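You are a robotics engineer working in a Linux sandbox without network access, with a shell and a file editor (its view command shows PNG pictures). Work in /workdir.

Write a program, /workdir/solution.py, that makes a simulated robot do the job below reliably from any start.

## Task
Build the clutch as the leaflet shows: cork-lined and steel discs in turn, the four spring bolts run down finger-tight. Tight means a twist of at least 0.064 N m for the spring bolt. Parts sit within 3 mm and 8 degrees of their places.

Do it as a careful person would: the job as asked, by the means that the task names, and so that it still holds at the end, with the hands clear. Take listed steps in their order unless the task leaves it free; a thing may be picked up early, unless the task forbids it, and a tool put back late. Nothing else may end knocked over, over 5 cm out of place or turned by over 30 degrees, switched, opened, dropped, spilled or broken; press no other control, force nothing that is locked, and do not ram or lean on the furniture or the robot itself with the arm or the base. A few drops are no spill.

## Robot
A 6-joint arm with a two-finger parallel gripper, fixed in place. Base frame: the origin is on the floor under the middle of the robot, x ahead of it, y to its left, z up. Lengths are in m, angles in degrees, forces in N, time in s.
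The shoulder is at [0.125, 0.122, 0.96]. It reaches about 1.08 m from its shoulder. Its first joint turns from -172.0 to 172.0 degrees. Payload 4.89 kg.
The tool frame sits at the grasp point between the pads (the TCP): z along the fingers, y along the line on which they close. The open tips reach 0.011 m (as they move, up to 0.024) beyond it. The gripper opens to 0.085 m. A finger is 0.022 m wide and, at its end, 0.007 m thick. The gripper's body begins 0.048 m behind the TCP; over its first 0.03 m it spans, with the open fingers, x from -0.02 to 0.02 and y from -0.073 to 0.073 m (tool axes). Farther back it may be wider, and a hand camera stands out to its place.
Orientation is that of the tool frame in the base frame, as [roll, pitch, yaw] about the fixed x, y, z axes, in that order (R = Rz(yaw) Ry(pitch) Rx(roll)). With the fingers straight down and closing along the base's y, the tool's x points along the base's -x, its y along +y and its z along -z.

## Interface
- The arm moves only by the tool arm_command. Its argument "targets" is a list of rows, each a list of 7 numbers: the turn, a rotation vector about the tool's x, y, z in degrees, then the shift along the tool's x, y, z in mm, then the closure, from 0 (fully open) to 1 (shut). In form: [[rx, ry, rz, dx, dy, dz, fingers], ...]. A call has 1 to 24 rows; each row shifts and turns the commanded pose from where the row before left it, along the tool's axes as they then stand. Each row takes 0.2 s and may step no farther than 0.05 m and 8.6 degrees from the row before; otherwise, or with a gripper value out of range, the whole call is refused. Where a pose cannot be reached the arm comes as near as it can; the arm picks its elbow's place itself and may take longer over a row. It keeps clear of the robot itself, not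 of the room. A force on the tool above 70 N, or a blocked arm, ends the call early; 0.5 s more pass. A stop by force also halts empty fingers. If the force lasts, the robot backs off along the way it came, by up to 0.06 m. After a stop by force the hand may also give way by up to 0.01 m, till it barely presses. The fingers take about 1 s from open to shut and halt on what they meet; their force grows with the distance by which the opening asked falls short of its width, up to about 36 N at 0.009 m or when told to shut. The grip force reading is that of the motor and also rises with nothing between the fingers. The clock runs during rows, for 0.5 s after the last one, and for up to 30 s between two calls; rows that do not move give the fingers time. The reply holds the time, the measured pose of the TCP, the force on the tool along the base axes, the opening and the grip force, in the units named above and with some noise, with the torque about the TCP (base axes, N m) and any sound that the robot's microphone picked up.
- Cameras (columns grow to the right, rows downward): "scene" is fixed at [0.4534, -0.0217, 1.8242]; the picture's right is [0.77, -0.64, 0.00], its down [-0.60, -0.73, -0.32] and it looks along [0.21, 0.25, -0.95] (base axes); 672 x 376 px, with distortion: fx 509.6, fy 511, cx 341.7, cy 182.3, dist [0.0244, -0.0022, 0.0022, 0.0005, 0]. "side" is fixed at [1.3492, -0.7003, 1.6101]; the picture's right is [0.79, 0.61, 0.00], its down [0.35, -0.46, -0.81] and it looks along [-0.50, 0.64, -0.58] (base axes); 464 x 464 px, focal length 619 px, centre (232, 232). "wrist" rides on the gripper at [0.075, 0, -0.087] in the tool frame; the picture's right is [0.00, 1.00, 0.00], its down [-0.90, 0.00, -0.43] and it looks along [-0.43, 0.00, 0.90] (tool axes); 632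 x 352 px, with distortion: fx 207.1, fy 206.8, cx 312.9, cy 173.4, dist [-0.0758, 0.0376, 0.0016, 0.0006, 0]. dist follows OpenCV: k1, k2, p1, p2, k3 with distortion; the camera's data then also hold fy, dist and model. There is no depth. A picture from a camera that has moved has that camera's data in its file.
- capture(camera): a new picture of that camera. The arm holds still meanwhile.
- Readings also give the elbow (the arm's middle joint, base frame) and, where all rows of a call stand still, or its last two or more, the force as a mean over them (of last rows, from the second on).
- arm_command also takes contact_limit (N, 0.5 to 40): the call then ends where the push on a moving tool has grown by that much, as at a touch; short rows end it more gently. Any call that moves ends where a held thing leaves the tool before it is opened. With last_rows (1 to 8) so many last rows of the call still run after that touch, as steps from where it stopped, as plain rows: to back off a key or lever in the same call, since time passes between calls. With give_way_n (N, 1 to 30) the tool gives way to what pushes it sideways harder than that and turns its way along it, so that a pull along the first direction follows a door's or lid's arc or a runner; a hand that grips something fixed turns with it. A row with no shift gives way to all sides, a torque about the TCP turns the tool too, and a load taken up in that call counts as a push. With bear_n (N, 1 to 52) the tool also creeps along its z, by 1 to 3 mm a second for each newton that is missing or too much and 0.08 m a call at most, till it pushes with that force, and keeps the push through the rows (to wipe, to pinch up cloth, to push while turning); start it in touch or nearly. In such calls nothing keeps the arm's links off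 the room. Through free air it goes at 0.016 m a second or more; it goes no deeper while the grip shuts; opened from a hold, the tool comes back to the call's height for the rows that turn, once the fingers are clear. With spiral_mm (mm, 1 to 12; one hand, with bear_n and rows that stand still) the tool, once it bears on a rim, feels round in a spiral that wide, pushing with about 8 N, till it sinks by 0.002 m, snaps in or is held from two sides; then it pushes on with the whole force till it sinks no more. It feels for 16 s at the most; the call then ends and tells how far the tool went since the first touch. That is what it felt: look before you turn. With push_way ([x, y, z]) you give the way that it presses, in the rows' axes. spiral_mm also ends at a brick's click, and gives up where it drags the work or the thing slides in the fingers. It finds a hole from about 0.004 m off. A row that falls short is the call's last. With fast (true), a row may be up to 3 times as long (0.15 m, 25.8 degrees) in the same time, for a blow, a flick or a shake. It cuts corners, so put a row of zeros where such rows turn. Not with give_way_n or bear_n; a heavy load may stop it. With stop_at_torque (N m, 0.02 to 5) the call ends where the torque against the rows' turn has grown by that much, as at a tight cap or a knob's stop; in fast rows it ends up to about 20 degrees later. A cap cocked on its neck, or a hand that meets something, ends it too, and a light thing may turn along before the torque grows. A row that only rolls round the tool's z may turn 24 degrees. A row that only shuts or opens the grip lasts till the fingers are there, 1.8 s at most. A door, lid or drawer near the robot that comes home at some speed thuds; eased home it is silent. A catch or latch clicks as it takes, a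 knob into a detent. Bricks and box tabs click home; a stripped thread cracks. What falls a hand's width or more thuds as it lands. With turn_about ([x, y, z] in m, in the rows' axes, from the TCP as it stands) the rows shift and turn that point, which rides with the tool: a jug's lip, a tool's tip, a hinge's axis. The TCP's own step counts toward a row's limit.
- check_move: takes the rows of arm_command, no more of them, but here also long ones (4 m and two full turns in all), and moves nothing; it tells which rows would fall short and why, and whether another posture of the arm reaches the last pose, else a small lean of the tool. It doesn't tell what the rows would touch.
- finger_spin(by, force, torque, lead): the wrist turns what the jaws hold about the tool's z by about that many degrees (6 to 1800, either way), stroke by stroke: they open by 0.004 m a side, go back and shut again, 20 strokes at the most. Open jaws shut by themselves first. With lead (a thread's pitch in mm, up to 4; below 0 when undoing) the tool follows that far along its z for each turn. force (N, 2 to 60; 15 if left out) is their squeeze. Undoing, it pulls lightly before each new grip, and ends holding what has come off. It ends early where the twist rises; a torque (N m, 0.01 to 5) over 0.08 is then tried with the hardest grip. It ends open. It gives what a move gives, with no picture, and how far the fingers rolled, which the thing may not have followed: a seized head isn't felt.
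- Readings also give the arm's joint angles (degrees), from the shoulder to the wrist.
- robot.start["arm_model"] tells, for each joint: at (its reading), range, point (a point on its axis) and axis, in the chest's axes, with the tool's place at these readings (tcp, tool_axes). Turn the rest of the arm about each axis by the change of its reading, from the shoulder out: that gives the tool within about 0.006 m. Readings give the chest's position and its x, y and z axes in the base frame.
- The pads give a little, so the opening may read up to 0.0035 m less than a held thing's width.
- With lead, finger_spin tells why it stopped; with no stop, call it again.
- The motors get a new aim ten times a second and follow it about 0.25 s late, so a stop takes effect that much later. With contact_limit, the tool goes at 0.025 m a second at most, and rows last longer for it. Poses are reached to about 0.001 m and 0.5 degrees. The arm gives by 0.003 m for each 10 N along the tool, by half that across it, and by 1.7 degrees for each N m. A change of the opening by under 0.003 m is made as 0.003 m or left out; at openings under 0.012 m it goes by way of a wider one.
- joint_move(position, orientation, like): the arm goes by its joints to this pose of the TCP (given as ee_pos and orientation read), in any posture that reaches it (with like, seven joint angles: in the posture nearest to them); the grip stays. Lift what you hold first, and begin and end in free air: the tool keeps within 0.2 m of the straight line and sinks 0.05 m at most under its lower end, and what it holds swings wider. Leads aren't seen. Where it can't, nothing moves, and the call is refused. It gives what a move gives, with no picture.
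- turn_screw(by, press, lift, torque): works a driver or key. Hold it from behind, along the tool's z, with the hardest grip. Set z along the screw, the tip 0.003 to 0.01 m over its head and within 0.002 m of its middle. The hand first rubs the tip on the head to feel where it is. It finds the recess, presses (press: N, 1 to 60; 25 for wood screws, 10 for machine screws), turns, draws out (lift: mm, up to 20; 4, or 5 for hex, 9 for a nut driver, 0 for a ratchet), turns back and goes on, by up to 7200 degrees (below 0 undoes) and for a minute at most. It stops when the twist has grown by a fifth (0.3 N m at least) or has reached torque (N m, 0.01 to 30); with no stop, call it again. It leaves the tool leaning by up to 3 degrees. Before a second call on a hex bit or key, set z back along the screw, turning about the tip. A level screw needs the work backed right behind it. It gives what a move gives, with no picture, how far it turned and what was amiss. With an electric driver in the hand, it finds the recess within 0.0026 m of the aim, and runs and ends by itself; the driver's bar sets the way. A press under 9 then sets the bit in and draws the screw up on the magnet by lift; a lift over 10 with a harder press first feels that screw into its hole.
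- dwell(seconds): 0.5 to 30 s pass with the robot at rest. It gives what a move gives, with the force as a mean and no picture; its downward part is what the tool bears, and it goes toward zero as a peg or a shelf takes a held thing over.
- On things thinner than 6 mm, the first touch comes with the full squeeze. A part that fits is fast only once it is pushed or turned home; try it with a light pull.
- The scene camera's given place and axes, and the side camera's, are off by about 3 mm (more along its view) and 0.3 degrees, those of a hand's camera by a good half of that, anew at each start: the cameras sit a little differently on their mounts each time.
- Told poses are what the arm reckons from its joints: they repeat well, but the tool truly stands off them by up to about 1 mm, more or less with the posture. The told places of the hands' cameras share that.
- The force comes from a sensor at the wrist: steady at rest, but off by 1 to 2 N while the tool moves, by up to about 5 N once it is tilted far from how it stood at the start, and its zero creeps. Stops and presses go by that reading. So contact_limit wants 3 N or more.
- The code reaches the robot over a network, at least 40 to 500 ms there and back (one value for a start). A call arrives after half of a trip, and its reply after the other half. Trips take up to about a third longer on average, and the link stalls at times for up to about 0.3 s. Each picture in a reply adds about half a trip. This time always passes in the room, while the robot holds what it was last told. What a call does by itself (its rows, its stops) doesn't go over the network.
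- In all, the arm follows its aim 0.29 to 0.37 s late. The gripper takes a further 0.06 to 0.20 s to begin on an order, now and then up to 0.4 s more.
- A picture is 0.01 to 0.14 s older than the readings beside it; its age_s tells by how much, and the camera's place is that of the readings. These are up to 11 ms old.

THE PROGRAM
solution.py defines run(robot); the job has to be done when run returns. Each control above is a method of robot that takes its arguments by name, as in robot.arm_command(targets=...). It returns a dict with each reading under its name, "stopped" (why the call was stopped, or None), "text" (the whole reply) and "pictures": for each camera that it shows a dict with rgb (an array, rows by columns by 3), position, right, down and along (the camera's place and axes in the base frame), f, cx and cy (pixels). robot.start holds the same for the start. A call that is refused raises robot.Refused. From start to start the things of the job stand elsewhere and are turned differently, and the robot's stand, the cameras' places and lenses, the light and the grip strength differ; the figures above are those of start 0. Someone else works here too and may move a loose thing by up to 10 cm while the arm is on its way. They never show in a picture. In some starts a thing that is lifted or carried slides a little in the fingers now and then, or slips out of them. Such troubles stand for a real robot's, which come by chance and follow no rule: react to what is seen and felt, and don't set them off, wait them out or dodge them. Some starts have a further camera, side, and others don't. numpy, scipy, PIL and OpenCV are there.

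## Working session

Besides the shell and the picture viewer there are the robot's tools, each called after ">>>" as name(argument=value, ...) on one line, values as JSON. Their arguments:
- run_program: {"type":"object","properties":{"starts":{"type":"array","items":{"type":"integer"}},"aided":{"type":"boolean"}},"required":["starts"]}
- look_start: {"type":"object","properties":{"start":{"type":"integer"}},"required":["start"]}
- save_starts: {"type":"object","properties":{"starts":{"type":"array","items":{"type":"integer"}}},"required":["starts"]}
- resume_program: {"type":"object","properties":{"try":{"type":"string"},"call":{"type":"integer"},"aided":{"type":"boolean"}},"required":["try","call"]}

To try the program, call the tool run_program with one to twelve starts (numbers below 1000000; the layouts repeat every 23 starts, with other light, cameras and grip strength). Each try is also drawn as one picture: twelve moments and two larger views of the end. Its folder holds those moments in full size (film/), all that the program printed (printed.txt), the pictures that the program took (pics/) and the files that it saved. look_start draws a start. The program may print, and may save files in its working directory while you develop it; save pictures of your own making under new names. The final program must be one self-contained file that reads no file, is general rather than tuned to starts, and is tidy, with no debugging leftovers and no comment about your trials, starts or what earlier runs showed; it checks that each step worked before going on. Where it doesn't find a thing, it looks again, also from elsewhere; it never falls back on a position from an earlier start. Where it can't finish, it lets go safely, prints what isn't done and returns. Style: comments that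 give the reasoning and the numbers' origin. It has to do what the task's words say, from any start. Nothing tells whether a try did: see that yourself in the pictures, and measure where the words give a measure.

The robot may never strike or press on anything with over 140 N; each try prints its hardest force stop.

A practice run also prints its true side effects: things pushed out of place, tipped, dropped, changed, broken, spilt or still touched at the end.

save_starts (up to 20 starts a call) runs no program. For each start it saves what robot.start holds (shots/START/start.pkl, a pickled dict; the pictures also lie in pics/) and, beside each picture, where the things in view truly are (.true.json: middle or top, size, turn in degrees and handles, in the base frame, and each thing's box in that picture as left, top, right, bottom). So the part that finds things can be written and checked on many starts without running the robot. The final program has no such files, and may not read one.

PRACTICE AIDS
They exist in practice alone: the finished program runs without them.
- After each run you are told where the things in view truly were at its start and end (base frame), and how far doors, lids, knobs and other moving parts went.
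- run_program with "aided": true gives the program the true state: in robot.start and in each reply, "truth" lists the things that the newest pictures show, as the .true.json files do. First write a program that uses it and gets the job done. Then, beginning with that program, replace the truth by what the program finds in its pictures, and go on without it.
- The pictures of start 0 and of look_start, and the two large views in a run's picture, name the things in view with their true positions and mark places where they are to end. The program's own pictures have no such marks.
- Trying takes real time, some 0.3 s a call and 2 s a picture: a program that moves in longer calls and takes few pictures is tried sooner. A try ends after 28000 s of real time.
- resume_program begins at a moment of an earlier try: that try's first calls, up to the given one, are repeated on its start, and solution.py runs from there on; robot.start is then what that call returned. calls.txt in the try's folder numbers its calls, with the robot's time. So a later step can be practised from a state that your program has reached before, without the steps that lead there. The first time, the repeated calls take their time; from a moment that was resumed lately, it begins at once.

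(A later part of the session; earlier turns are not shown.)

```bash
cd /workdir/dev; ls; wc -l s*.py; cat t_x.py; cat x_stress.py
```

```text
build.sh
calls.py
cam.py
common.py
dry.py
ed.py
ends.py
final.sh
final_049.py.txt
jj.py
kin.py
kl.py
lib0.py
m1.py
m2.py
m3.py
m4.py
m5.py
out.sh
s1_core.py
s2_kit.py
s3_fixtures.py
s4_discs.py
s5_parts.py
s6_move.py
s7_survey.py
s8_handle.py
s9_discs.py
s9_zfit.py
s9_zrun.py
seeds.py
seq.py
show.py
slips.py
step.sh
stops.sh
sum.sh
t_a.py
t_cal.py
t_cand.py
t_col.py
t_col2.py
t_dims.py
t_dry.py
t_dry2.py
t_fit.py
t_fix.py
t_kin.py
t_leaf.py
t_leaf2.py
t_parts.py
t_rack.py
t_ring.py
t_seat.py
t_where.py
t_x.py
truth.py
unused.py
x_all.py
x_base.py
x_close.py
x_disc.py
x_drop.py
x_peek.py
x_r1.py
x_small.py
x_stress.py
x_survey.py
x_t.py
   437 s1_core.py
   164 s2_kit.py
    79 s3_fixtures.py
   184 s4_discs.py
   149 s5_parts.py
   178 s6_move.py
   173 s7_survey.py
   293 s8_handle.py
   251 s9_discs.py
   191 s9_zfit.py
    29 s9_zrun.py
    31 seeds.py
    13 seq.py
    15 show.py
    14 slips.py
  2201 total
from dry import *
np.set_printoptions(suppress=True,precision=2)
def V(p):
    v=View(p,p['mount']); v.blank_hand(p['width']); return v
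for s in (92,90,93,96,101,94,99):
    R,m=dry(f'058_start{s}',11); P=[load(f) for f in sorted(glob.glob(f'/workdir/runs/058_start{s}/c*_s11.pkl'))]; K=inverse(m.kit)
    ov=[V(p) for p in P if 'overview' in p['who']][:10]
    if not ov: continue
    t0=time.time(); vs=m.nearest_seeing(ov,apply(m.kit,(0,0,.08)),3); it=iter(vs); m.look=lambda *a,**k: next(it)
    common.DEBUG=print; m.on_clutch(PLATE); common.DEBUG=None
    if s in(92,90):
        ins=[i for i,p in enumerate(P) if 'inspect' in p['who']]
        for j in range(0,min(len(ins),18),3):
            vs=[V(P[i]) for i in ins[j:j+3]]; v=vs[0]; d=v.pose[:3,:3]@(turn(EX,12)[:3,2]); pt=v.position+d*((m.bench+.01-v.position[2])/d[2])
            t=m.recognise(PLATE,vs,pt,14*MM,count=150,rounds=12); print(s,(apply(K,pt)*1000).round(),'->',round(t.match,2),(apply(K,t.middle)*1000).round(1),round(np.degrees(np.arccos(t.pose[2,2]))))
    print(s,round(time.time()-t0))

class X(X):
    rnd=None; dropped=set(); going=False
    def insert(m,seats,depth):
        m.going=np.hypot(*apply(inverse(m.kit),seats[0][:3,3])[:2])<.05
        try: return super().insert(seats,depth)
        finally: m.going=False
    def travel(m,goal,margin=25*MM):
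        m.rnd=m.rnd or np.random.default_rng(int(abs(m.mount[0,3])*1e8))
        tag=m.robot.tag
        if m.held is not None and m.going and tag not in m.dropped and m.rnd.random()<.45:
            m.dropped.add(tag); a=m.arm; way=m.plan(a.aim,goal,margin)
            if way:
                way=[p for x,y in zip([a.aim]+way,way+[goal]) for p in straight(x,y,.02)]
                k=max(1,int(len(way)*m.rnd.uniform(.3,1.02))); a.glide(way[:k]); part=m.held.part
                DEBUG('DROP',part.name,(apply(inverse(m.kit),part.middle(a.pose@m.held.pose))*1000).round())
                a.open_to(a.width+6*MM); a.line(moved(a.aim,.03*UP)); a.open_to(0)
                m.capture(); m.capture('scene')
                DEBUG('  now',[((apply(inverse(m.kit),t['centre'])*1000).round().tolist(),t['tilt']) for t in m.robot.truth if part.name in t['name']])
                raise Lost
        return super().travel(goal,margin)
```

```bash
cd /workdir/dev; cat s8_handle.py
```

```text
# ---------------------------------------------------------------- taking and placing small parts

def pads_at(point, width):
    """The tool pose at which the middle of the pads' front edge is at this frame's origin, fingers along its -z."""
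    return point @ downward((0, 0, 0), 0) @ shift(z=-tip_reach(width))


class Handler(Surveyor):
    """Picks small parts up, sets them down and puts them into or onto something."""

    def __init__(self, robot):
        super().__init__(robot)
        self.held = None  # the part in the fingers, with its pose in the tool frame
        self.taken = None  # where that part lay

    def close_views(self, point, solids):
        """One picture from above and two aslant, from sides well apart on which nothing is in the way."""
        views, ways = [self.look(point, 0.16, self.toward_robot(point), 5, leeway=180)], []
        for slant, turned in itertools.product((35, 50, 60), sorted(range(-180, 180, 20), key=lambda angle: abs(abs(angle) - 50))):
            yaw = self.toward_robot(point) + turned
            way = np.cos(np.radians(slant)) * UP + np.sin(np.radians(slant)) * heading(yaw)
            sight = np.r_[point, 0] + np.outer(np.arange(0.012, 0.16, 0.004), np.r_[way, 0])
            if len(ways) < 2 and all(way @ other < 0.8 for other in ways) and clearance(sight, solids) > 3 * MM:
                views.append(self.look(point, 0.16, yaw, slant, leeway=0))
                ways += [] if views[-1] is None else [way]
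        return [view for view in views if view is not None]

    def inspect(self, thing):
        """Measures the thing's pose from close by; tells whether it is still there."""
        views = self.close_views(thing.middle, self.solids(but=thing))
        behind = [solid for solid in self.basket() + self.surroundings() if solid.bounds[1][2] > thing.middle[2] + 5 * MM]
        views = [view.without([solid for solid in behind if self.hides(solid, view, thing.middle)]) for view in views]
        if not views:
            return False
        seen = self.recognise(thing.part, views, thing.middle, 14 * MM, count=150, rounds=12)
        each = [thing.part.evidence(seen.pose[None], [view], [thing.part.images(view, self.kit)])[0] for view in views]
        if DEBUG: DEBUG('inspect', thing.part.name, np.round(each, 2), (apply(inverse(self.kit), seen.middle) * 1000).round(1), round(seen.pose[2, 2], 2))
        thing.pose = seen.pose
        return seen.match > 0.27 and min(each) > 0.1

    @staticmethod
    def hides(solid, view, point):
        return solid.distance(np.linspace(point + 15 * MM * unit(view.position - point), view.position, 60)).min() < 8 * MM

    def on_clutch(self, part):
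        """A part of this kind that has dropped onto the clutch and stayed there, or None."""
        top = self.kit @ shift(z=CLUTCH_TOP[part])
        self.arm.open_to(FULL_OPENING)
        views = [self.look(top[:3, 3], 0.18, azimuth(-self.kit[:3, 1]) + side, 20, leeway=45) for side in (-90, 0, 90)]
        views = [view for view in views if view is not None]
        if not views:
            return None
        images, places = [part.images(view, self.kit) for view in views], Patch(top, 52 * MM, 52 * MM, 2 * MM).points.reshape(-1, 3)
        for thing in self.fitted:  # what is fitted looks just the same
            places = places[np.linalg.norm((places - thing.middle)[:, :2], axis=1) > 12 * MM * (thing.part is part)]
        moves, rough = nudges(np.column_stack([places, np.zeros_like(places)])), []
        for rest in part.rests():
            for yaw in range(0, 360, 30 if abs(rest[2, 2]) < 0.99 and part is not PLATE else 360):
                matches = part.evidence(moves @ turn(UP, yaw) @ rest, views, images)
                rough.append((matches.max(), places[matches.argmax()]))
        rough.sort(key=lambda entry: -entry[0])
        seen = max((self.recognise(part, views, point, 5 * MM, count=72, rounds=8) for _, point in rough[:3]), key=lambda thing: thing.match)
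        if DEBUG: DEBUG('on clutch', part.name, round(float(seen.match), 2), (apply(inverse(self.kit), seen.middle) * 1000).round(1), round(seen.pose[2, 2], 2))
        return Thing(part, seen.pose) if seen.match > 0.33 else None

    def find(self, part):
        """A loose part of this kind, measured from close by. Things get moved and dropped, so the list may be stale."""
        def in_the_clear(thing):  # one that has just been handled comes first
            return 1.0 if thing.match >= 1 else clearance(np.r_[thing.middle + 5 * MM * UP, 0][None], self.solids(but=thing))

        for count, aside in ((1, 0), (4, 60), (4, -60), (4, None)):
            for thing in sorted((thing for thing in self.loose[::-1] if thing.part is part), key=in_the_clear, reverse=True)[:count]:
                if self.inspect(thing) or self.inspect(thing):
                    return thing
            if aside is not None:
                self.take_stock(self.overview(aside), far=aside != 0)
        raise GiveUp(f"no {part.name} is to be found")

    def roomiest(self, grasps, thing, usable=lambda grasp: True, but=None):
        """The first of these (tool pose, width) that leaves the fingers 5 mm of room, else the best; with its opening."""
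        floor = apply(thing.pose, thing.part.surface)[:, 2].min()
        solids = [solid for solid in self.solids(but=but or thing) if solid.bounds[1][2] > floor + 2 * MM]
        best = (0.5 * MM, None)
        for tool, width in grasps:
            if lowest_tip(tool, width) < floor + 0.8 * MM or self.kinematics.solve(tool) is None:
                continue
            for gap in (4 * MM, 2 * MM):
                way = [tool, tool @ shift(z=-0.015), tool @ shift(z=-0.035), moved(tool, 0.025 * UP)]
                room = min(self.room(way, width + 2 * gap, solids), gap + 1 * MM)
                if room > best[0] + 0.2 * MM and usable(tool):
                    best = room, (tool, width, width + 2 * gap)
            if best[0] > 4.7 * MM:
                break
        return best[1]

    def head_grasps(self, thing):
        """Grasps on the part's last step with the pads upright, those nearest to its axis first."""
        part, poses = thing.part, [thing.pose]
        if part.reversible and not thing.upright:
            poses.append(thing.pose @ shift(z=part.length) @ turn(EY, 180))
        yaws = np.arange(0, 360, (part.period or 15) if thing.upright else 180)
        leans = range(0, 31, 10) if thing.upright else range(10, 51, 5)
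        offsets = [(aside, 0, higher) for aside in (0, 6 * MM, -6 * MM) for higher in (0, 1 * MM, 2 * MM)]
        for lean, offset in itertools.product(leans, offsets if thing.upright else offsets[:3]):
            height = part.grip + 7.5 * MM * np.tan(np.radians(lean))
            tools = [moved(pads_at(pose @ turn(UP, yaw) @ shift(offset[0], 0, height) @ turn(EY, way * lean), part.width), offset[2] * UP)
                     for pose in poses for yaw in yaws for way in ((1, -1) if lean else (1,))]
            tools = [(tool, joints) for tool in tools if (joints := self.kinematics.solve(tool)) is not None]
            for tool, _ in sorted(tools, key=lambda entry: abs(entry[1][5] - self.arm.joints[5])):
                yield tool, part.width

    @staticmethod
    def hold_of(thing, tool):
        """The part's pose in the tool frame once the pads have closed on it."""
        hold = inverse(tool) @ thing.pose
        if thing.part.reversible and hold[2, 2] > 0:
            hold = hold @ shift(z=thing.part.length) @ turn(EY, 180)
        if abs(hold[1, 2]) < 0.3:  # they centre it and turn its axis parallel to themselves
            hold = frame_zx(hold[:3, 3] * (1, 0, 1), hold[:3, 2] * (1, 0, 1), hold[:3, 0])
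        return hold

    def take(self, thing, tool, width, opening, slack=4.5 * MM):
        """Closes the fingers on the thing and lifts it; tells whether they hold it, at most `slack` under its width."""
        arm, start = self.arm, tool @ shift(z=-0.035)
        arm.open_to(opening)
        self.travel(start)
        arm.settle(start, lambda pose: np.abs((inverse(tool) @ pose @ shift(z=0.035))[:2, 3]).max(), 0.5 * MM)
        view = self.capture(with_hand=True)
        there = thing.part.evidence(thing.pose[None], [view], [thing.part.images(view, self.kit)])[0]
        stopped = there < 0.12 or arm.line(tool, step=6 * MM, contact_limit=4)  # someone may have moved it meanwhile
        if not stopped:
            arm.open_to(0)
        if DEBUG: DEBUG('take', thing.part.name, 'there', round(there, 2), stopped, 'width', round(width * 1000, 1), arm.width, 'err', (as_six(inverse(tool) @ arm.pose) * 1000).round(1))
        if stopped or not -slack < arm.width - width < 3 * MM:  # a hexagon is 2 mm wider across its corners
            thing.misses += 1
            arm.open_to(opening)
            arm.line(start, step=8 * MM)
            return False
        hold = self.hold_of(thing, arm.pose)
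        self.loose.remove(thing)
        self.taken, self.held, arm.holding = thing, Thing(thing.part, hold), True
        points = apply(hold, thing.part.surface[::3])
        self.load = np.column_stack([points, np.full(len(points), 1 * MM)])
        arm.line(moved(arm.aim, (thing.part.berth + 12 * MM) * UP), step=8 * MM)
        self.check_grip()
        return True

    def let_go(self, gap=4 * MM, back=0.035):
        arm = self.arm
        arm.open_to(arm.width + 2 * gap + 1 * MM)
        self.forget_load()
        arm.line(arm.aim @ shift(z=-back), step=8 * MM)

    def forget_load(self):
        self.held, self.load, self.arm.holding = None, NO_LOAD, False

    def recover(self):
        """After a slip: draws the fingers clear of wherever the part has come to rest."""
        self.forget_load()
        self.arm.line(self.raised(self.arm.aim, max(self.arm.aim[2, 3] + 0.03, self.bench + 0.19)), step=15 * MM, contact_limit=15)

    def placings(self, part, hold, poses, depth):
        """The tool poses that lower a part held so by `depth` to one of these poses, with room for the opened fingers."""
        tools = [pose @ inverse(hold) for pose in poses]
        tools = [tool for tool in tools if self.kinematics.solve(moved(tool, (depth + part.berth) * UP)) is not None]
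        return itertools.chain(*(self.by_ease(tools, part.width + 9 * MM, margin) for margin in (5 * MM, 1 * MM)))

    def can_place(self, thing, tool, poses, depth):
        return next(self.placings(thing.part, self.hold_of(thing, tool), poses, depth), None) is not None

    def insert(self, seats, depth):
        """Lowers the held part to one of these poses, going `depth` into or over something; tells whether it got there.

        A part that has slid a little in the fingers touches down early, and the spiral finds a hole that it misses.
        """
        arm, part, hold = self.arm, self.held.part, self.held.pose
        goal = self.travel_above(self.placings(part, hold, seats, depth), depth + part.berth, part.berth)
        above, enough = moved(goal, (depth + 9 * MM) * UP), max(depth / 2, 1.5 * MM)
        touched = arm.line(above, step=5 * MM, contact_limit=4)
        if not touched:
            arm.settle(above, lambda pose: sideways(pose @ hold, goal @ hold), 0.3 * MM)
            self.check_grip()
            touched = arm.line(moved(goal, -5 * MM * UP), step=3 * MM, contact_limit=4)
        self.check_grip()
        if DEBUG: DEBUG('insert', self.held.part.name, bool(touched), ((((arm.pose - goal) @ hold)[:3, 3]) * 1000).round(1), arm.force)
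        if touched and (arm.pose - goal)[2, 3] > depth + 8 * MM:  # it has turned in the fingers and may hang any way
            pads = np.array([0, 0, tip_reach(part.width) - 5 * MM])
            self.load = np.r_[pads, np.linalg.norm(self.load[:, :3] - pads, axis=1).max()][None]
        elif touched and depth and (arm.pose - goal)[2, 3] > enough:
            arm.send([arm.aim] * 2, bear_n=10, push_way=(-arm.aim[2, :3]).tolist(), spiral_mm=3)
            arm.anchor()
            self.check_grip()
            if DEBUG: DEBUG(' spiral', ((((arm.pose - goal) @ hold)[:3, 3]) * 1000).round(1), arm.force)
        if touched and (arm.pose - goal)[2, 3] < enough:
            return True
        arm.line(moved(arm.aim, (max((above - arm.aim)[2, 3], 0) + part.berth) * UP), step=8 * MM)
        self.check_grip()
        return False

    def free_spots(self, part, near, but=None):
        """Places on the bare bench with 5 cm of room all round; first those roomy, near by and within easy reach (0.75 m)."""
        points = Patch(self.kit, 0.5, 0.25, 0.03).points.reshape(-1, 3)
        room = np.min([solid.distance(points + 4 * MM * UP) for solid in self.solids(but)] + [-self.top.distance(points)], axis=0)
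        points, tight = points[room > 0.05], np.maximum(part.radius + 0.02 - room[room > 0.05], 0)
        stretch = np.maximum(np.linalg.norm(points - self.kinematics.shoulder, axis=1) - 0.75, 0)
        return points[np.argsort(np.linalg.norm(points - near, axis=1) + stretch + 15 * stretch ** 2 + 30 * tight)]

    def put_down(self):
        """Sets whatever is held on the bare bench, as it hangs in the fingers."""
        arm, part, hold = self.arm, self.held.part, self.held.pose
        lowest = (place_spheres(arm.pose, self.load)[:, 2] - self.load[:, 3]).min()
        drop = min(lowest, lowest_tip(arm.pose, arm.width)) - self.bench
        middle = part.middle(arm.pose @ hold)
        for spot, turned, higher in itertools.product(self.free_spots(part, middle)[:20], (0, 40, -40), (part.berth, 0.035)):
            above = level(spot, turned) @ moved(arm.pose, (higher - drop - self.bench) * UP - middle * (1, 1, 0))
            if self.room([above], arm.width + 9 * MM, self.solids(), self.load) > 3 * MM and self.plan(arm.aim, above, part.berth):
                self.travel(above, part.berth)
                break
        arm.line(moved(arm.aim, (self.bench - 3 * MM - lowest_tip(arm.aim, arm.width)) * UP), step=3 * MM, contact_limit=4)
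        self.loose.append(Thing(part, arm.pose @ hold))
        self.let_go()

    def withdraw(self):
        """Sets down what is still held, and lifts the hand clear of the work."""
        try:
            if self.held is not None:
                self.put_down()
        except (GiveUp, Lost, self.robot.Refused):
            print("A part could not be set down properly.")
        self.recover()

    def haul(self, thing):
        """Moves a part out of a tight or distant place, taken from any side on which the fingers have room."""
        part, most = thing.part, FULL_OPENING / 2 - 8 * MM
        points = apply(thing.pose, part.surface[np.linalg.norm(part.surface[:, :2], axis=1) < most])
        low, high, _ = max((step for step in part.steps if step[2] < most), key=lambda step: step[2])
        widest, floor, grasps = apply(thing.pose, (0, 0, (low + high) / 2)), points[:, 2].min(), []
        for lean, yaw, aside, higher in itertools.product((0, 15, 30, 45, 55), range(0, 360, 15), (0, 6, -6), (1.5, 4)):
            across = (points - widest) @ heading(yaw + 90)
            tips = widest * (1, 1, 0) + heading(yaw + 90) * (across.max() + across.min()) / 2 + aside * MM * heading(yaw)
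            corner = PAD_HALF_WIDTH * np.sin(np.radians(lean))  # leaning pads reach lowest with a corner
            tips[2] = floor + higher * MM + corner
            tips += (corner * heading(yaw) + (apply(thing.pose, part.grip * UP)[2] - floor) / 2 * UP) * thing.upright
            askew = abs(wrap(yaw - azimuth(thing.pose[:3, 2]), 180)) * (not thing.upright)
            tool = pads_at(level(tips, yaw) @ turn(EY, -lean), np.ptp(across))
            grasps.append((askew + lean / 2 + 2 * abs(aside) + 4 * higher, tool, np.ptp(across)))
        grasp = self.roomiest([entry[1:] for entry in sorted(grasps, key=lambda entry: entry[0])], thing)
        if grasp is None:
            raise Balked(f"the fingers have no room at the {part.name}")
        if DEBUG: DEBUG('haul', np.round(self.kit[:3, :3].T @ grasp[0][:3, 2], 2))
        if self.take(thing, *grasp, slack=grasp[1] - 4 * MM):  # closing, the pads may turn it
            self.put_down()

    def takes_by_head(self, place, but):
        """Whether a part laid there could be taken by its head, even if it rolls a little on being let go."""
        pivot = level(place.middle)
        trials = (Thing(place.part, pivot @ turn(UP, off) @ inverse(pivot) @ place.pose) for off in (0, -25, 25))
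        return all(self.roomiest(itertools.islice(self.head_grasps(trial), 12), trial, but=but) for trial in trials)

    def bring_out(self, thing):
        """Takes a lying part across its widest step and lays it, head up, where the head can be taken."""
        part, solids = thing.part, self.solids(but=thing)
        low, high, radius = part.steps[np.argmax(part.steps[:, 2])]
        if 2 * radius > FULL_OPENING:
            return self.haul(thing)
        widest = level(apply(thing.pose, (0, 0, (low + high) / 2)), azimuth(np.cross(thing.pose[:3, 1], UP)))
        grasps = [(pads_at(widest @ turn(EY, lean) @ turn(UP, yaw) @ shift(z=-2.8 * MM), 2 * radius), 2 * radius)
                  for lean in (20, 15, 25, 10, 0) for yaw in (0, 180)]
        rest = part.rests()[1]
        if thing.pose[2, 2] < -0.9:  # upside down, it can only be tipped over in one go
            rest = part.resting(rest @ turn(EY, 70))

        def laying(tool):
            goal = moved(place.pose, 0.5 * MM * UP) @ inverse(thing.pose) @ tool
            return (lowest_tip(goal, 2 * radius) > self.bench + 0.8 * MM
                    and self.room([goal, moved(goal, 0.025 * UP)], 2 * radius + 9 * MM, solids) > 3 * MM)

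        grasps = [grasp for grasp in grasps if self.roomiest([grasp], thing)]
        for spot, turned in itertools.product(self.free_spots(part, thing.middle, but=thing)[:40], (0, 45, -45, 90, -90)):
            place = Thing(part, level(spot, self.toward_robot(spot) + turned) @ rest)
            grasp = self.roomiest([grasp for grasp in grasps if laying(grasp[0])], thing)
            if grasp is not None and (place.pose[2, 2] < -0.1 or self.takes_by_head(place, thing)):
                break
        else:
            return self.haul(thing)
        if self.take(thing, *grasp):
            goal = moved(place.pose, 0.5 * MM * UP) @ inverse(self.held.pose)
            self.travel(moved(goal, 0.02 * UP), part.berth)
            self.arm.line(goal, step=4 * MM, contact_limit=4)
            self.let_go()
            self.loose.append(place)
```

```bash
cd /workdir/dev; cat s9_discs.py
```

```text
# ---------------------------------------------------------------- laying the discs into the basket

class DiscGrip:
    """A way to hold a disc: the tool's pose in a frame at the disc's middle, whose x points away from the hand."""

    def __init__(self, kind, merit, roll=None, lean=0.0):
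        self.by_faces, self.merit = roll is None, merit
        if self.by_faces:  # between two tabs, the tips reaching in to the lining's inner edge
            self.angles, self.width, self.opening = kind.plain, kind.thickness, 16 * MM
            self.tool = frame_zx((-69 * MM, 0, 0), EX, EY)
        else:  # across the ring at a tab or tooth; leaning, the pads reach down with a corner
            self.angles, self.width = np.arange(0, 360, kind.period), kind.radius - kind.inner + 0.5 * MM
            self.opening = self.width + 8 * MM
            tips = level((self.width / 2 - kind.radius, 0, -kind.thickness / 2), roll) @ turn(EY, -lean)
            self.tool = pads_at(tips, self.width) @ shift(x=PAD_HALF_WIDTH if lean else 0)

    @classmethod
    def all(cls, kind):
        """Upright pads, whose tips are rounded, ride up over the 2 mm edge of a steel disc."""
        leans = [(0.25, 48.0), (-0.2, 0.0)] if kind is CORK else [(0.25, 48.0)]
        return [cls(kind, 0.9)] + [cls(kind, merit, roll, lean) for merit, lean in leans for roll in (90, 270)]

    def frames(self, pose):
        return [pose @ turn(UP, angle) @ turn(EX, flip) for angle in self.angles for flip in (0, 180)]


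class DiscLayer(Handler):
    """Carries the discs from the rack into the basket and sees each one onto its seat."""

    def in_slot(self, kind, slot):
        """The pose of the disc in this slot, seen from the rack's open end; None if the slot is empty."""
        guess = self.rack @ shift(slot * RACK_PITCH, 0, RACK_CENTRE) @ turn(EY, -90) @ turn(UP, kind.plain[0])
        outward = azimuth(self.rack[:3, 0] * kind.rack_end)
        views = [self.look(guess[:3, 3] + 15 * MM * UP, 0.19, outward + side, 42) for side in (-25, 25)]
        views = [view for view in views if view is not None]
        if not views:
            return None

        def leaning(poses):
            return 0.3 * np.abs(poses[:, 2, 2]) + 5 * np.abs(poses[:, 2, 3] - guess[2, 3])

        pose, match = kind.fit(views, guess, (1 * MM, 3 * MM, 4 * MM, 2, 1, kind.period / 3), None, leaning, self.bench + RACK_TOP)
        off = as_six(inverse(guess) @ pose)
        if DEBUG: DEBUG('rack', slot, round(float(match), 2), (off * [1e3, 1e3, 1e3, 57, 57, 57]).round(1))
        if match < 0.15 or np.linalg.norm(off[:3]) > 12 * MM:
            return None
        self.rack = moved(self.rack, (pose - guess)[:3, 3] * (1, 1, 0) / 2)
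        spin = wrap(np.degrees(off[5]), kind.period)  # the fit is good to 2 degrees, the rack holds a disc truer than that
        return pose @ turn(UP, -spin) if abs(spin) < 3 else pose

    def find_stray(self, kind):
        """Searches the bench for a disc that was not there at first, and measures its pose from close by."""
        for aside in (0, 60, -60):
            self.arm.open_to(FULL_OPENING)
            views, fits = self.overview(aside), []
            for guess, strength in kind.candidates(views, self.first_views, self.kit):
                seeing = self.nearest_seeing(views, guess[:3, 3], 4)
                if seeing and np.linalg.norm(apply(inverse(self.kit), guess[:3, 3]) - (0, 0, 0.045)) > 15 * MM:
                    pose, match = kind.fit(seeing, guess, (4 * MM, 4 * MM, 4 * MM, 6, 6, kind.period / 2), count=240)
                    fits.append((match + 0.3 * strength, pose))
            match, pose = max(fits, key=lambda fit: fit[0], default=(0, None))
            if DEBUG: DEBUG('stray', np.round([fit[0] for fit in fits], 2))
            if match > 0.17:
                self.loose.append(Thing(kind, pose))
                yaw = azimuth(pose[:3, 2] * np.sign(pose[2, 2])) if tilt_of(pose) > 20 else self.toward_robot(pose[:3, 3])
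                close = [self.look(pose[:3, 3], 0.19, yaw + side, 30, leeway=40) for side in (-70, 0, 70)]
                views = [view for view in close if view is not None] or self.nearest_seeing(views, pose[:3, 3], 4)
                self.loose.pop()
                pose, match = kind.fit(views, pose, (2 * MM, 2 * MM, 2 * MM, 2, 2, kind.period / 3))
                if DEBUG: DEBUG(' close', round(float(match), 2), (apply(inverse(self.kit), pose[:3, 3]) * 1000).round(1), round(tilt_of(pose)))
                if match > 0.12:
                    return pose
        raise GiveUp(f"a {kind.name} has gone astray and is not to be found")

    def disc_grasps(self, kind, pose):
        """Grips with their frames: those with room first, and of these the ones by the faces and nearest to the plumb line."""
        solids, found = self.solids(), []
        for grip in DiscGrip.all(kind):
            for disc in grip.frames(pose):
                tool = disc @ grip.tool
                joints = self.kinematics.solve(tool)
                if joints is not None and tool[2, 2] < 0.1:
                    room = self.room([tool @ shift(z=-back) for back in (2.5 * MM, 0.015, 0.035)], grip.opening, solids)
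                    turning = abs(joints[5] - self.arm.joints[5]) / 3600
                    found += [(min(room / (3 * MM), 1) + grip.merit - 0.5 * tool[2, 2] - turning, grip, disc)] if room > 0.5 * MM else []
        return [entry[1:] for entry in sorted(found, key=lambda entry: -entry[0])]

    def take_disc(self, kind, pose, skip=0):
        """Grips the disc and lifts it clear; returns the grip, or None if the fingers did not get it."""
        arm = self.arm
        grasps = self.disc_grasps(kind, pose)
        if not grasps:
            raise GiveUp(f"the fingers have no room at a {kind.name}")
        grip, disc = grasps[skip % len(grasps)]
        tool, self.loose = disc @ grip.tool, self.loose + [Thing(kind, pose)]
        start = tool @ shift(z=-0.035)
        arm.open_to(grip.opening)
        try:
            self.travel(start)
        except Balked:
            return None
        finally:
            self.loose.pop()
        arm.settle(start, lambda now: np.abs((inverse(start) @ now)[:2, 3] * (1, 0.5)).max(), 0.4 * MM)
        touched = arm.line(tool @ shift(z=0 if grip.by_faces else 4 * MM), step=6 * MM, contact_limit=4)
        off = (inverse(tool) @ arm.pose)[:3, 3]
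        if off[2] > -4 * MM:
            if touched and not grip.by_faces:  # the tips catch so low an edge only while they bear on its support
                arm.line(arm.aim @ shift(z=1.5 * MM))
            arm.open_to(0)
        if DEBUG: DEBUG('take', grip.by_faces, round(tool[2, 2], 2), arm.width, (off * 1000).round(1))
        if not max(grip.width - 3.5 * MM, 1 * MM) < arm.width < grip.width + 2 * MM:
            arm.open_to(grip.opening)
            arm.line(start, step=8 * MM)
            return None
        self.held, arm.holding = Thing(kind, inverse(grip.tool @ frame(off * (1, 0, 1)))), True
        self.load = place_spheres(self.held.pose, kind.spheres())
        self.lift_disc(pose)
        return grip

    def lift_disc(self, pose):
        """Lifts the disc by the freest way. Out of its slot it is tipped over at once: dropped upright, it would roll."""
        arm, axis = self.arm, pose[:3, 2] * np.sign(pose[2, 2])
        spheres, solids = place_spheres(arm.pose, self.load), self.solids()
        ways = [unit(UP - 0.99 * axis[2] * axis)]  # up in its own plane, as out of a slot
        ways += [UP, -arm.pose[:3, 2], axis] if tilt_of(pose) < 70 else []
        way = max(ways, key=lambda way: 2 * MM * way[2] + sum(
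            min(clearance(spheres + np.r_[way * far, 0], solids), 5 * MM) for far in (0.015, 0.03, 0.045)))
        tipping = []
        if tilt_of(pose) > 80:
            kind = self.held.part
            out = moved(arm.aim, (self.bench + RACK_TOP + 3 * MM + kind.radius - pose[2, 3]) * UP)
            edge = frame((*pose[:2, 3], self.bench + RACK_TOP + 3 * MM), self.rack[:3, :3])
            tipping = [moved(edge @ turn(EY * kind.rack_end, angle) @ inverse(edge) @ out, angle / 5 * MM * UP)
                       for angle in np.arange(0, 43 if kind is STEEL else 17, 8.4)]  # its tabs soon stop a cork disc that leans
        if tipping and self.room(tipping[1:], arm.width, solids, self.load) > 1 * MM:
            stopped = arm.glide(straight(arm.aim, tipping[0], 10 * MM) + tipping[1:], contact_limit=12)
            self.check_grip()
            if not stopped:
                return
        arm.line(moved(arm.aim, 0.045 * way), step=10 * MM, contact_limit=15)
        self.check_grip()

    def lay_in(self, kind, grip):
        """Dips the disc's far side between hub and wall, which lines it up, and lets it go.

        At a slope of 15 degrees, and no less, the lower finger clears the wall.
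        """
        arm, hold = self.arm, self.held.pose
        discs = [self.kit @ turn(UP, angle) @ shift(1 * MM, 0, 64 * MM) @ turn(EY, 15) @ turn(EX, flip)
                 for angle in grip.angles for flip in (0, 180)]
        solids, tools = self.solids(but=self.basket), [disc @ inverse(hold) for disc in discs]
        tools = [tool for tool in tools if tool[2, 2] < 0 and self.room([tool], grip.opening, self.posts()) > 1 * MM]
        goal = self.travel_above(self.by_ease(tools, grip.opening, 8 * MM, solids), 0.04, kind.berth)
        above = moved(goal, 0.018 * UP)
        arm.line(above)
        arm.settle(above, lambda pose: sideways(pose @ hold, goal @ hold), 0.6 * MM)
        self.check_grip()
        arm.line(goal, step=1.5 * MM, contact_limit=4)
        self.check_grip()
        if DEBUG: DEBUG('dip', round(azimuth(self.kit[:3, :3].T @ (goal @ hold)[:3, 0])), round((arm.pose - goal)[2, 3] * 1000, 1))
        if grip.by_faces:
            self.forget_load()
            arm.send([moved(arm.aim, 1 * MM * UP), moved(arm.aim, 2 * MM * UP)], closure=1 - 13 * MM / FULL_OPENING)
            arm.line(arm.aim @ shift(z=-0.021), step=3 * MM)
            arm.line(moved(arm.aim @ shift(z=-0.02), 0.04 * UP))
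        else:
            self.let_go()

    def press_rim(self, pose, seat):
        """Presses a slanting disc's high side down, one finger between hub and wall and the other outside the basket.

        With its pad's face at a radius of 57.5 mm the finger just clears both the wall and the splines.
        """
        arm, opening, toward = self.arm, 18 * MM, azimuth(-pose[:3, 2] * np.sign(pose[2, 2]))
        tip = apply(self.kit, (57.5 * MM + opening / 2) * heading(toward) + (seat + 8 * MM) * UP)
        tools = [pads_at(level(tip, azimuth(self.kit[:3, 0]) + toward + side), opening) for side in (-90, 90)]
        arm.open_to(opening)
        goal = self.travel_above(self.by_ease(tools, opening, 3 * MM, self.solids(but=self.basket)), 0.08 - seat, 10 * MM)
        above = moved(goal, (0.08 - seat) * UP)
        arm.settle(above, lambda now: sideways(now, goal), 0.4 * MM)
        arm.line(goal, step=2 * MM, contact_limit=12)
        if DEBUG: DEBUG('press', round(toward), round((arm.pose - goal)[2, 3] * 1000, 1))
        arm.line(above, step=10 * MM)

    def shuffle(self, kind, pose):
        """Slides and turns a disc that lies on top with both fingertips, till its tabs or teeth find their slots."""
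        arm = self.arm
        spin = wrap(azimuth(pose[:3, 0]), kind.period)
        top = self.kit @ frame(pose[:3, 3] + kind.thickness / 2 * UP)
        tools = [pads_at(top @ turn(UP, azimuth(pose[:3, 3]) + side), FULL_OPENING) for side in (0, 180, 30, -30, 150, -150)]
        tools = [tool for tool in tools if self.kinematics.solve(tool, margin=8 + abs(spin)) is not None]
        tool = self.travel_above(self.by_ease(tools, FULL_OPENING, 3 * MM, self.solids(but=self.basket)), 0.03, 10 * MM)
        if arm.line(moved(tool, -3 * MM * UP), step=2 * MM, contact_limit=4):
            pressing = inverse(top) @ moved(arm.aim, -2 * MM * UP)  # the arm's give turns 2 mm into some 6 N
            centred = self.kit @ shift(z=pose[2, 3] + kind.thickness / 2) @ turn(UP, -spin)
            way = straight(top, centred, 1.5 * MM, 1.5)
            way += [centred @ frame(step) @ turn(UP, twist) for twist in (2, -2, 0) for step in circle(1.5 * MM, 6)]
            arm.send([top @ pressing] + [step @ pressing for step in way], contact_limit=20)
        if DEBUG: DEBUG('shuffle', round(spin, 1), arm.reply['stopped'], round((arm.pose - tool)[2, 3] * 1000, 1), arm.force)
        arm.line(moved(arm.aim, 0.035 * UP), step=10 * MM)

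    def see_basket(self, index):
        self.arm.open_to(FULL_OPENING)
        middle, front = apply(self.kit, (0, 0, HUB_TOP)), azimuth(-self.kit[:3, 1])
        views = []
        for distance, side, slant in ((0.16, 0, 0), (0.17, 90, 25)):
            views += filter(None, [self.look(middle, distance, front + side, slant, leeway=90)])
            pose, seated = disc_in_basket(views, self.kit, index) if views else (None, False)
            if seated:
                break
        if DEBUG: DEBUG('see', seated, *([] if pose is None else [(pose[:3, 3] * 1000).round(1), round(tilt_of(pose)), round(azimuth(-pose[:3, 2] * np.sign(pose[2, 2])))]))
        if DEBUG: self.note(None)
        return pose, seated

    def seat(self, index):
        """Works a disc that is on the basket down to its seat; returns whether it is there, and else its pose if seen."""
        for _ in range(9):
            pose, seated = self.see_basket(index)
            if seated or pose is None or np.linalg.norm(pose[:2, 3]) > 15 * MM:
                break
            if tilt_of(pose) < 7 and pose[2, 3] > HUB_TOP - 2 * MM:
                self.shuffle(PACK[index], pose)
            else:
                self.press_rim(pose, seat_height(index))
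        return seated, None if pose is None else self.kit @ pose

    def lay_disc(self, index):
        kind, pose, misses = PACK[index], None, 0
        slot = max((slot for slot in self.racked if (slot > 0) == (kind is STEEL)), key=abs, default=None)
        for _ in range(8):
            if pose is None and slot is not None:  # a disc that slips early drops back into its slot
                self.racked.add(slot)
                pose = self.in_slot(kind, slot)
                self.racked.remove(slot)
            pose = self.find_stray(kind) if pose is None else pose
            try:
                grip = self.take_disc(kind, pose, misses)
                if grip is None:
                    pose, misses = None, misses + 1
                    continue
                self.lay_in(kind, grip)
            except Lost:
                if DEBUG: DEBUG('LOST')
                self.recover()
            seated, pose = self.seat(index)
            if seated:
                return
        raise GiveUp(f"the {kind.name} will not go onto its seat")
```

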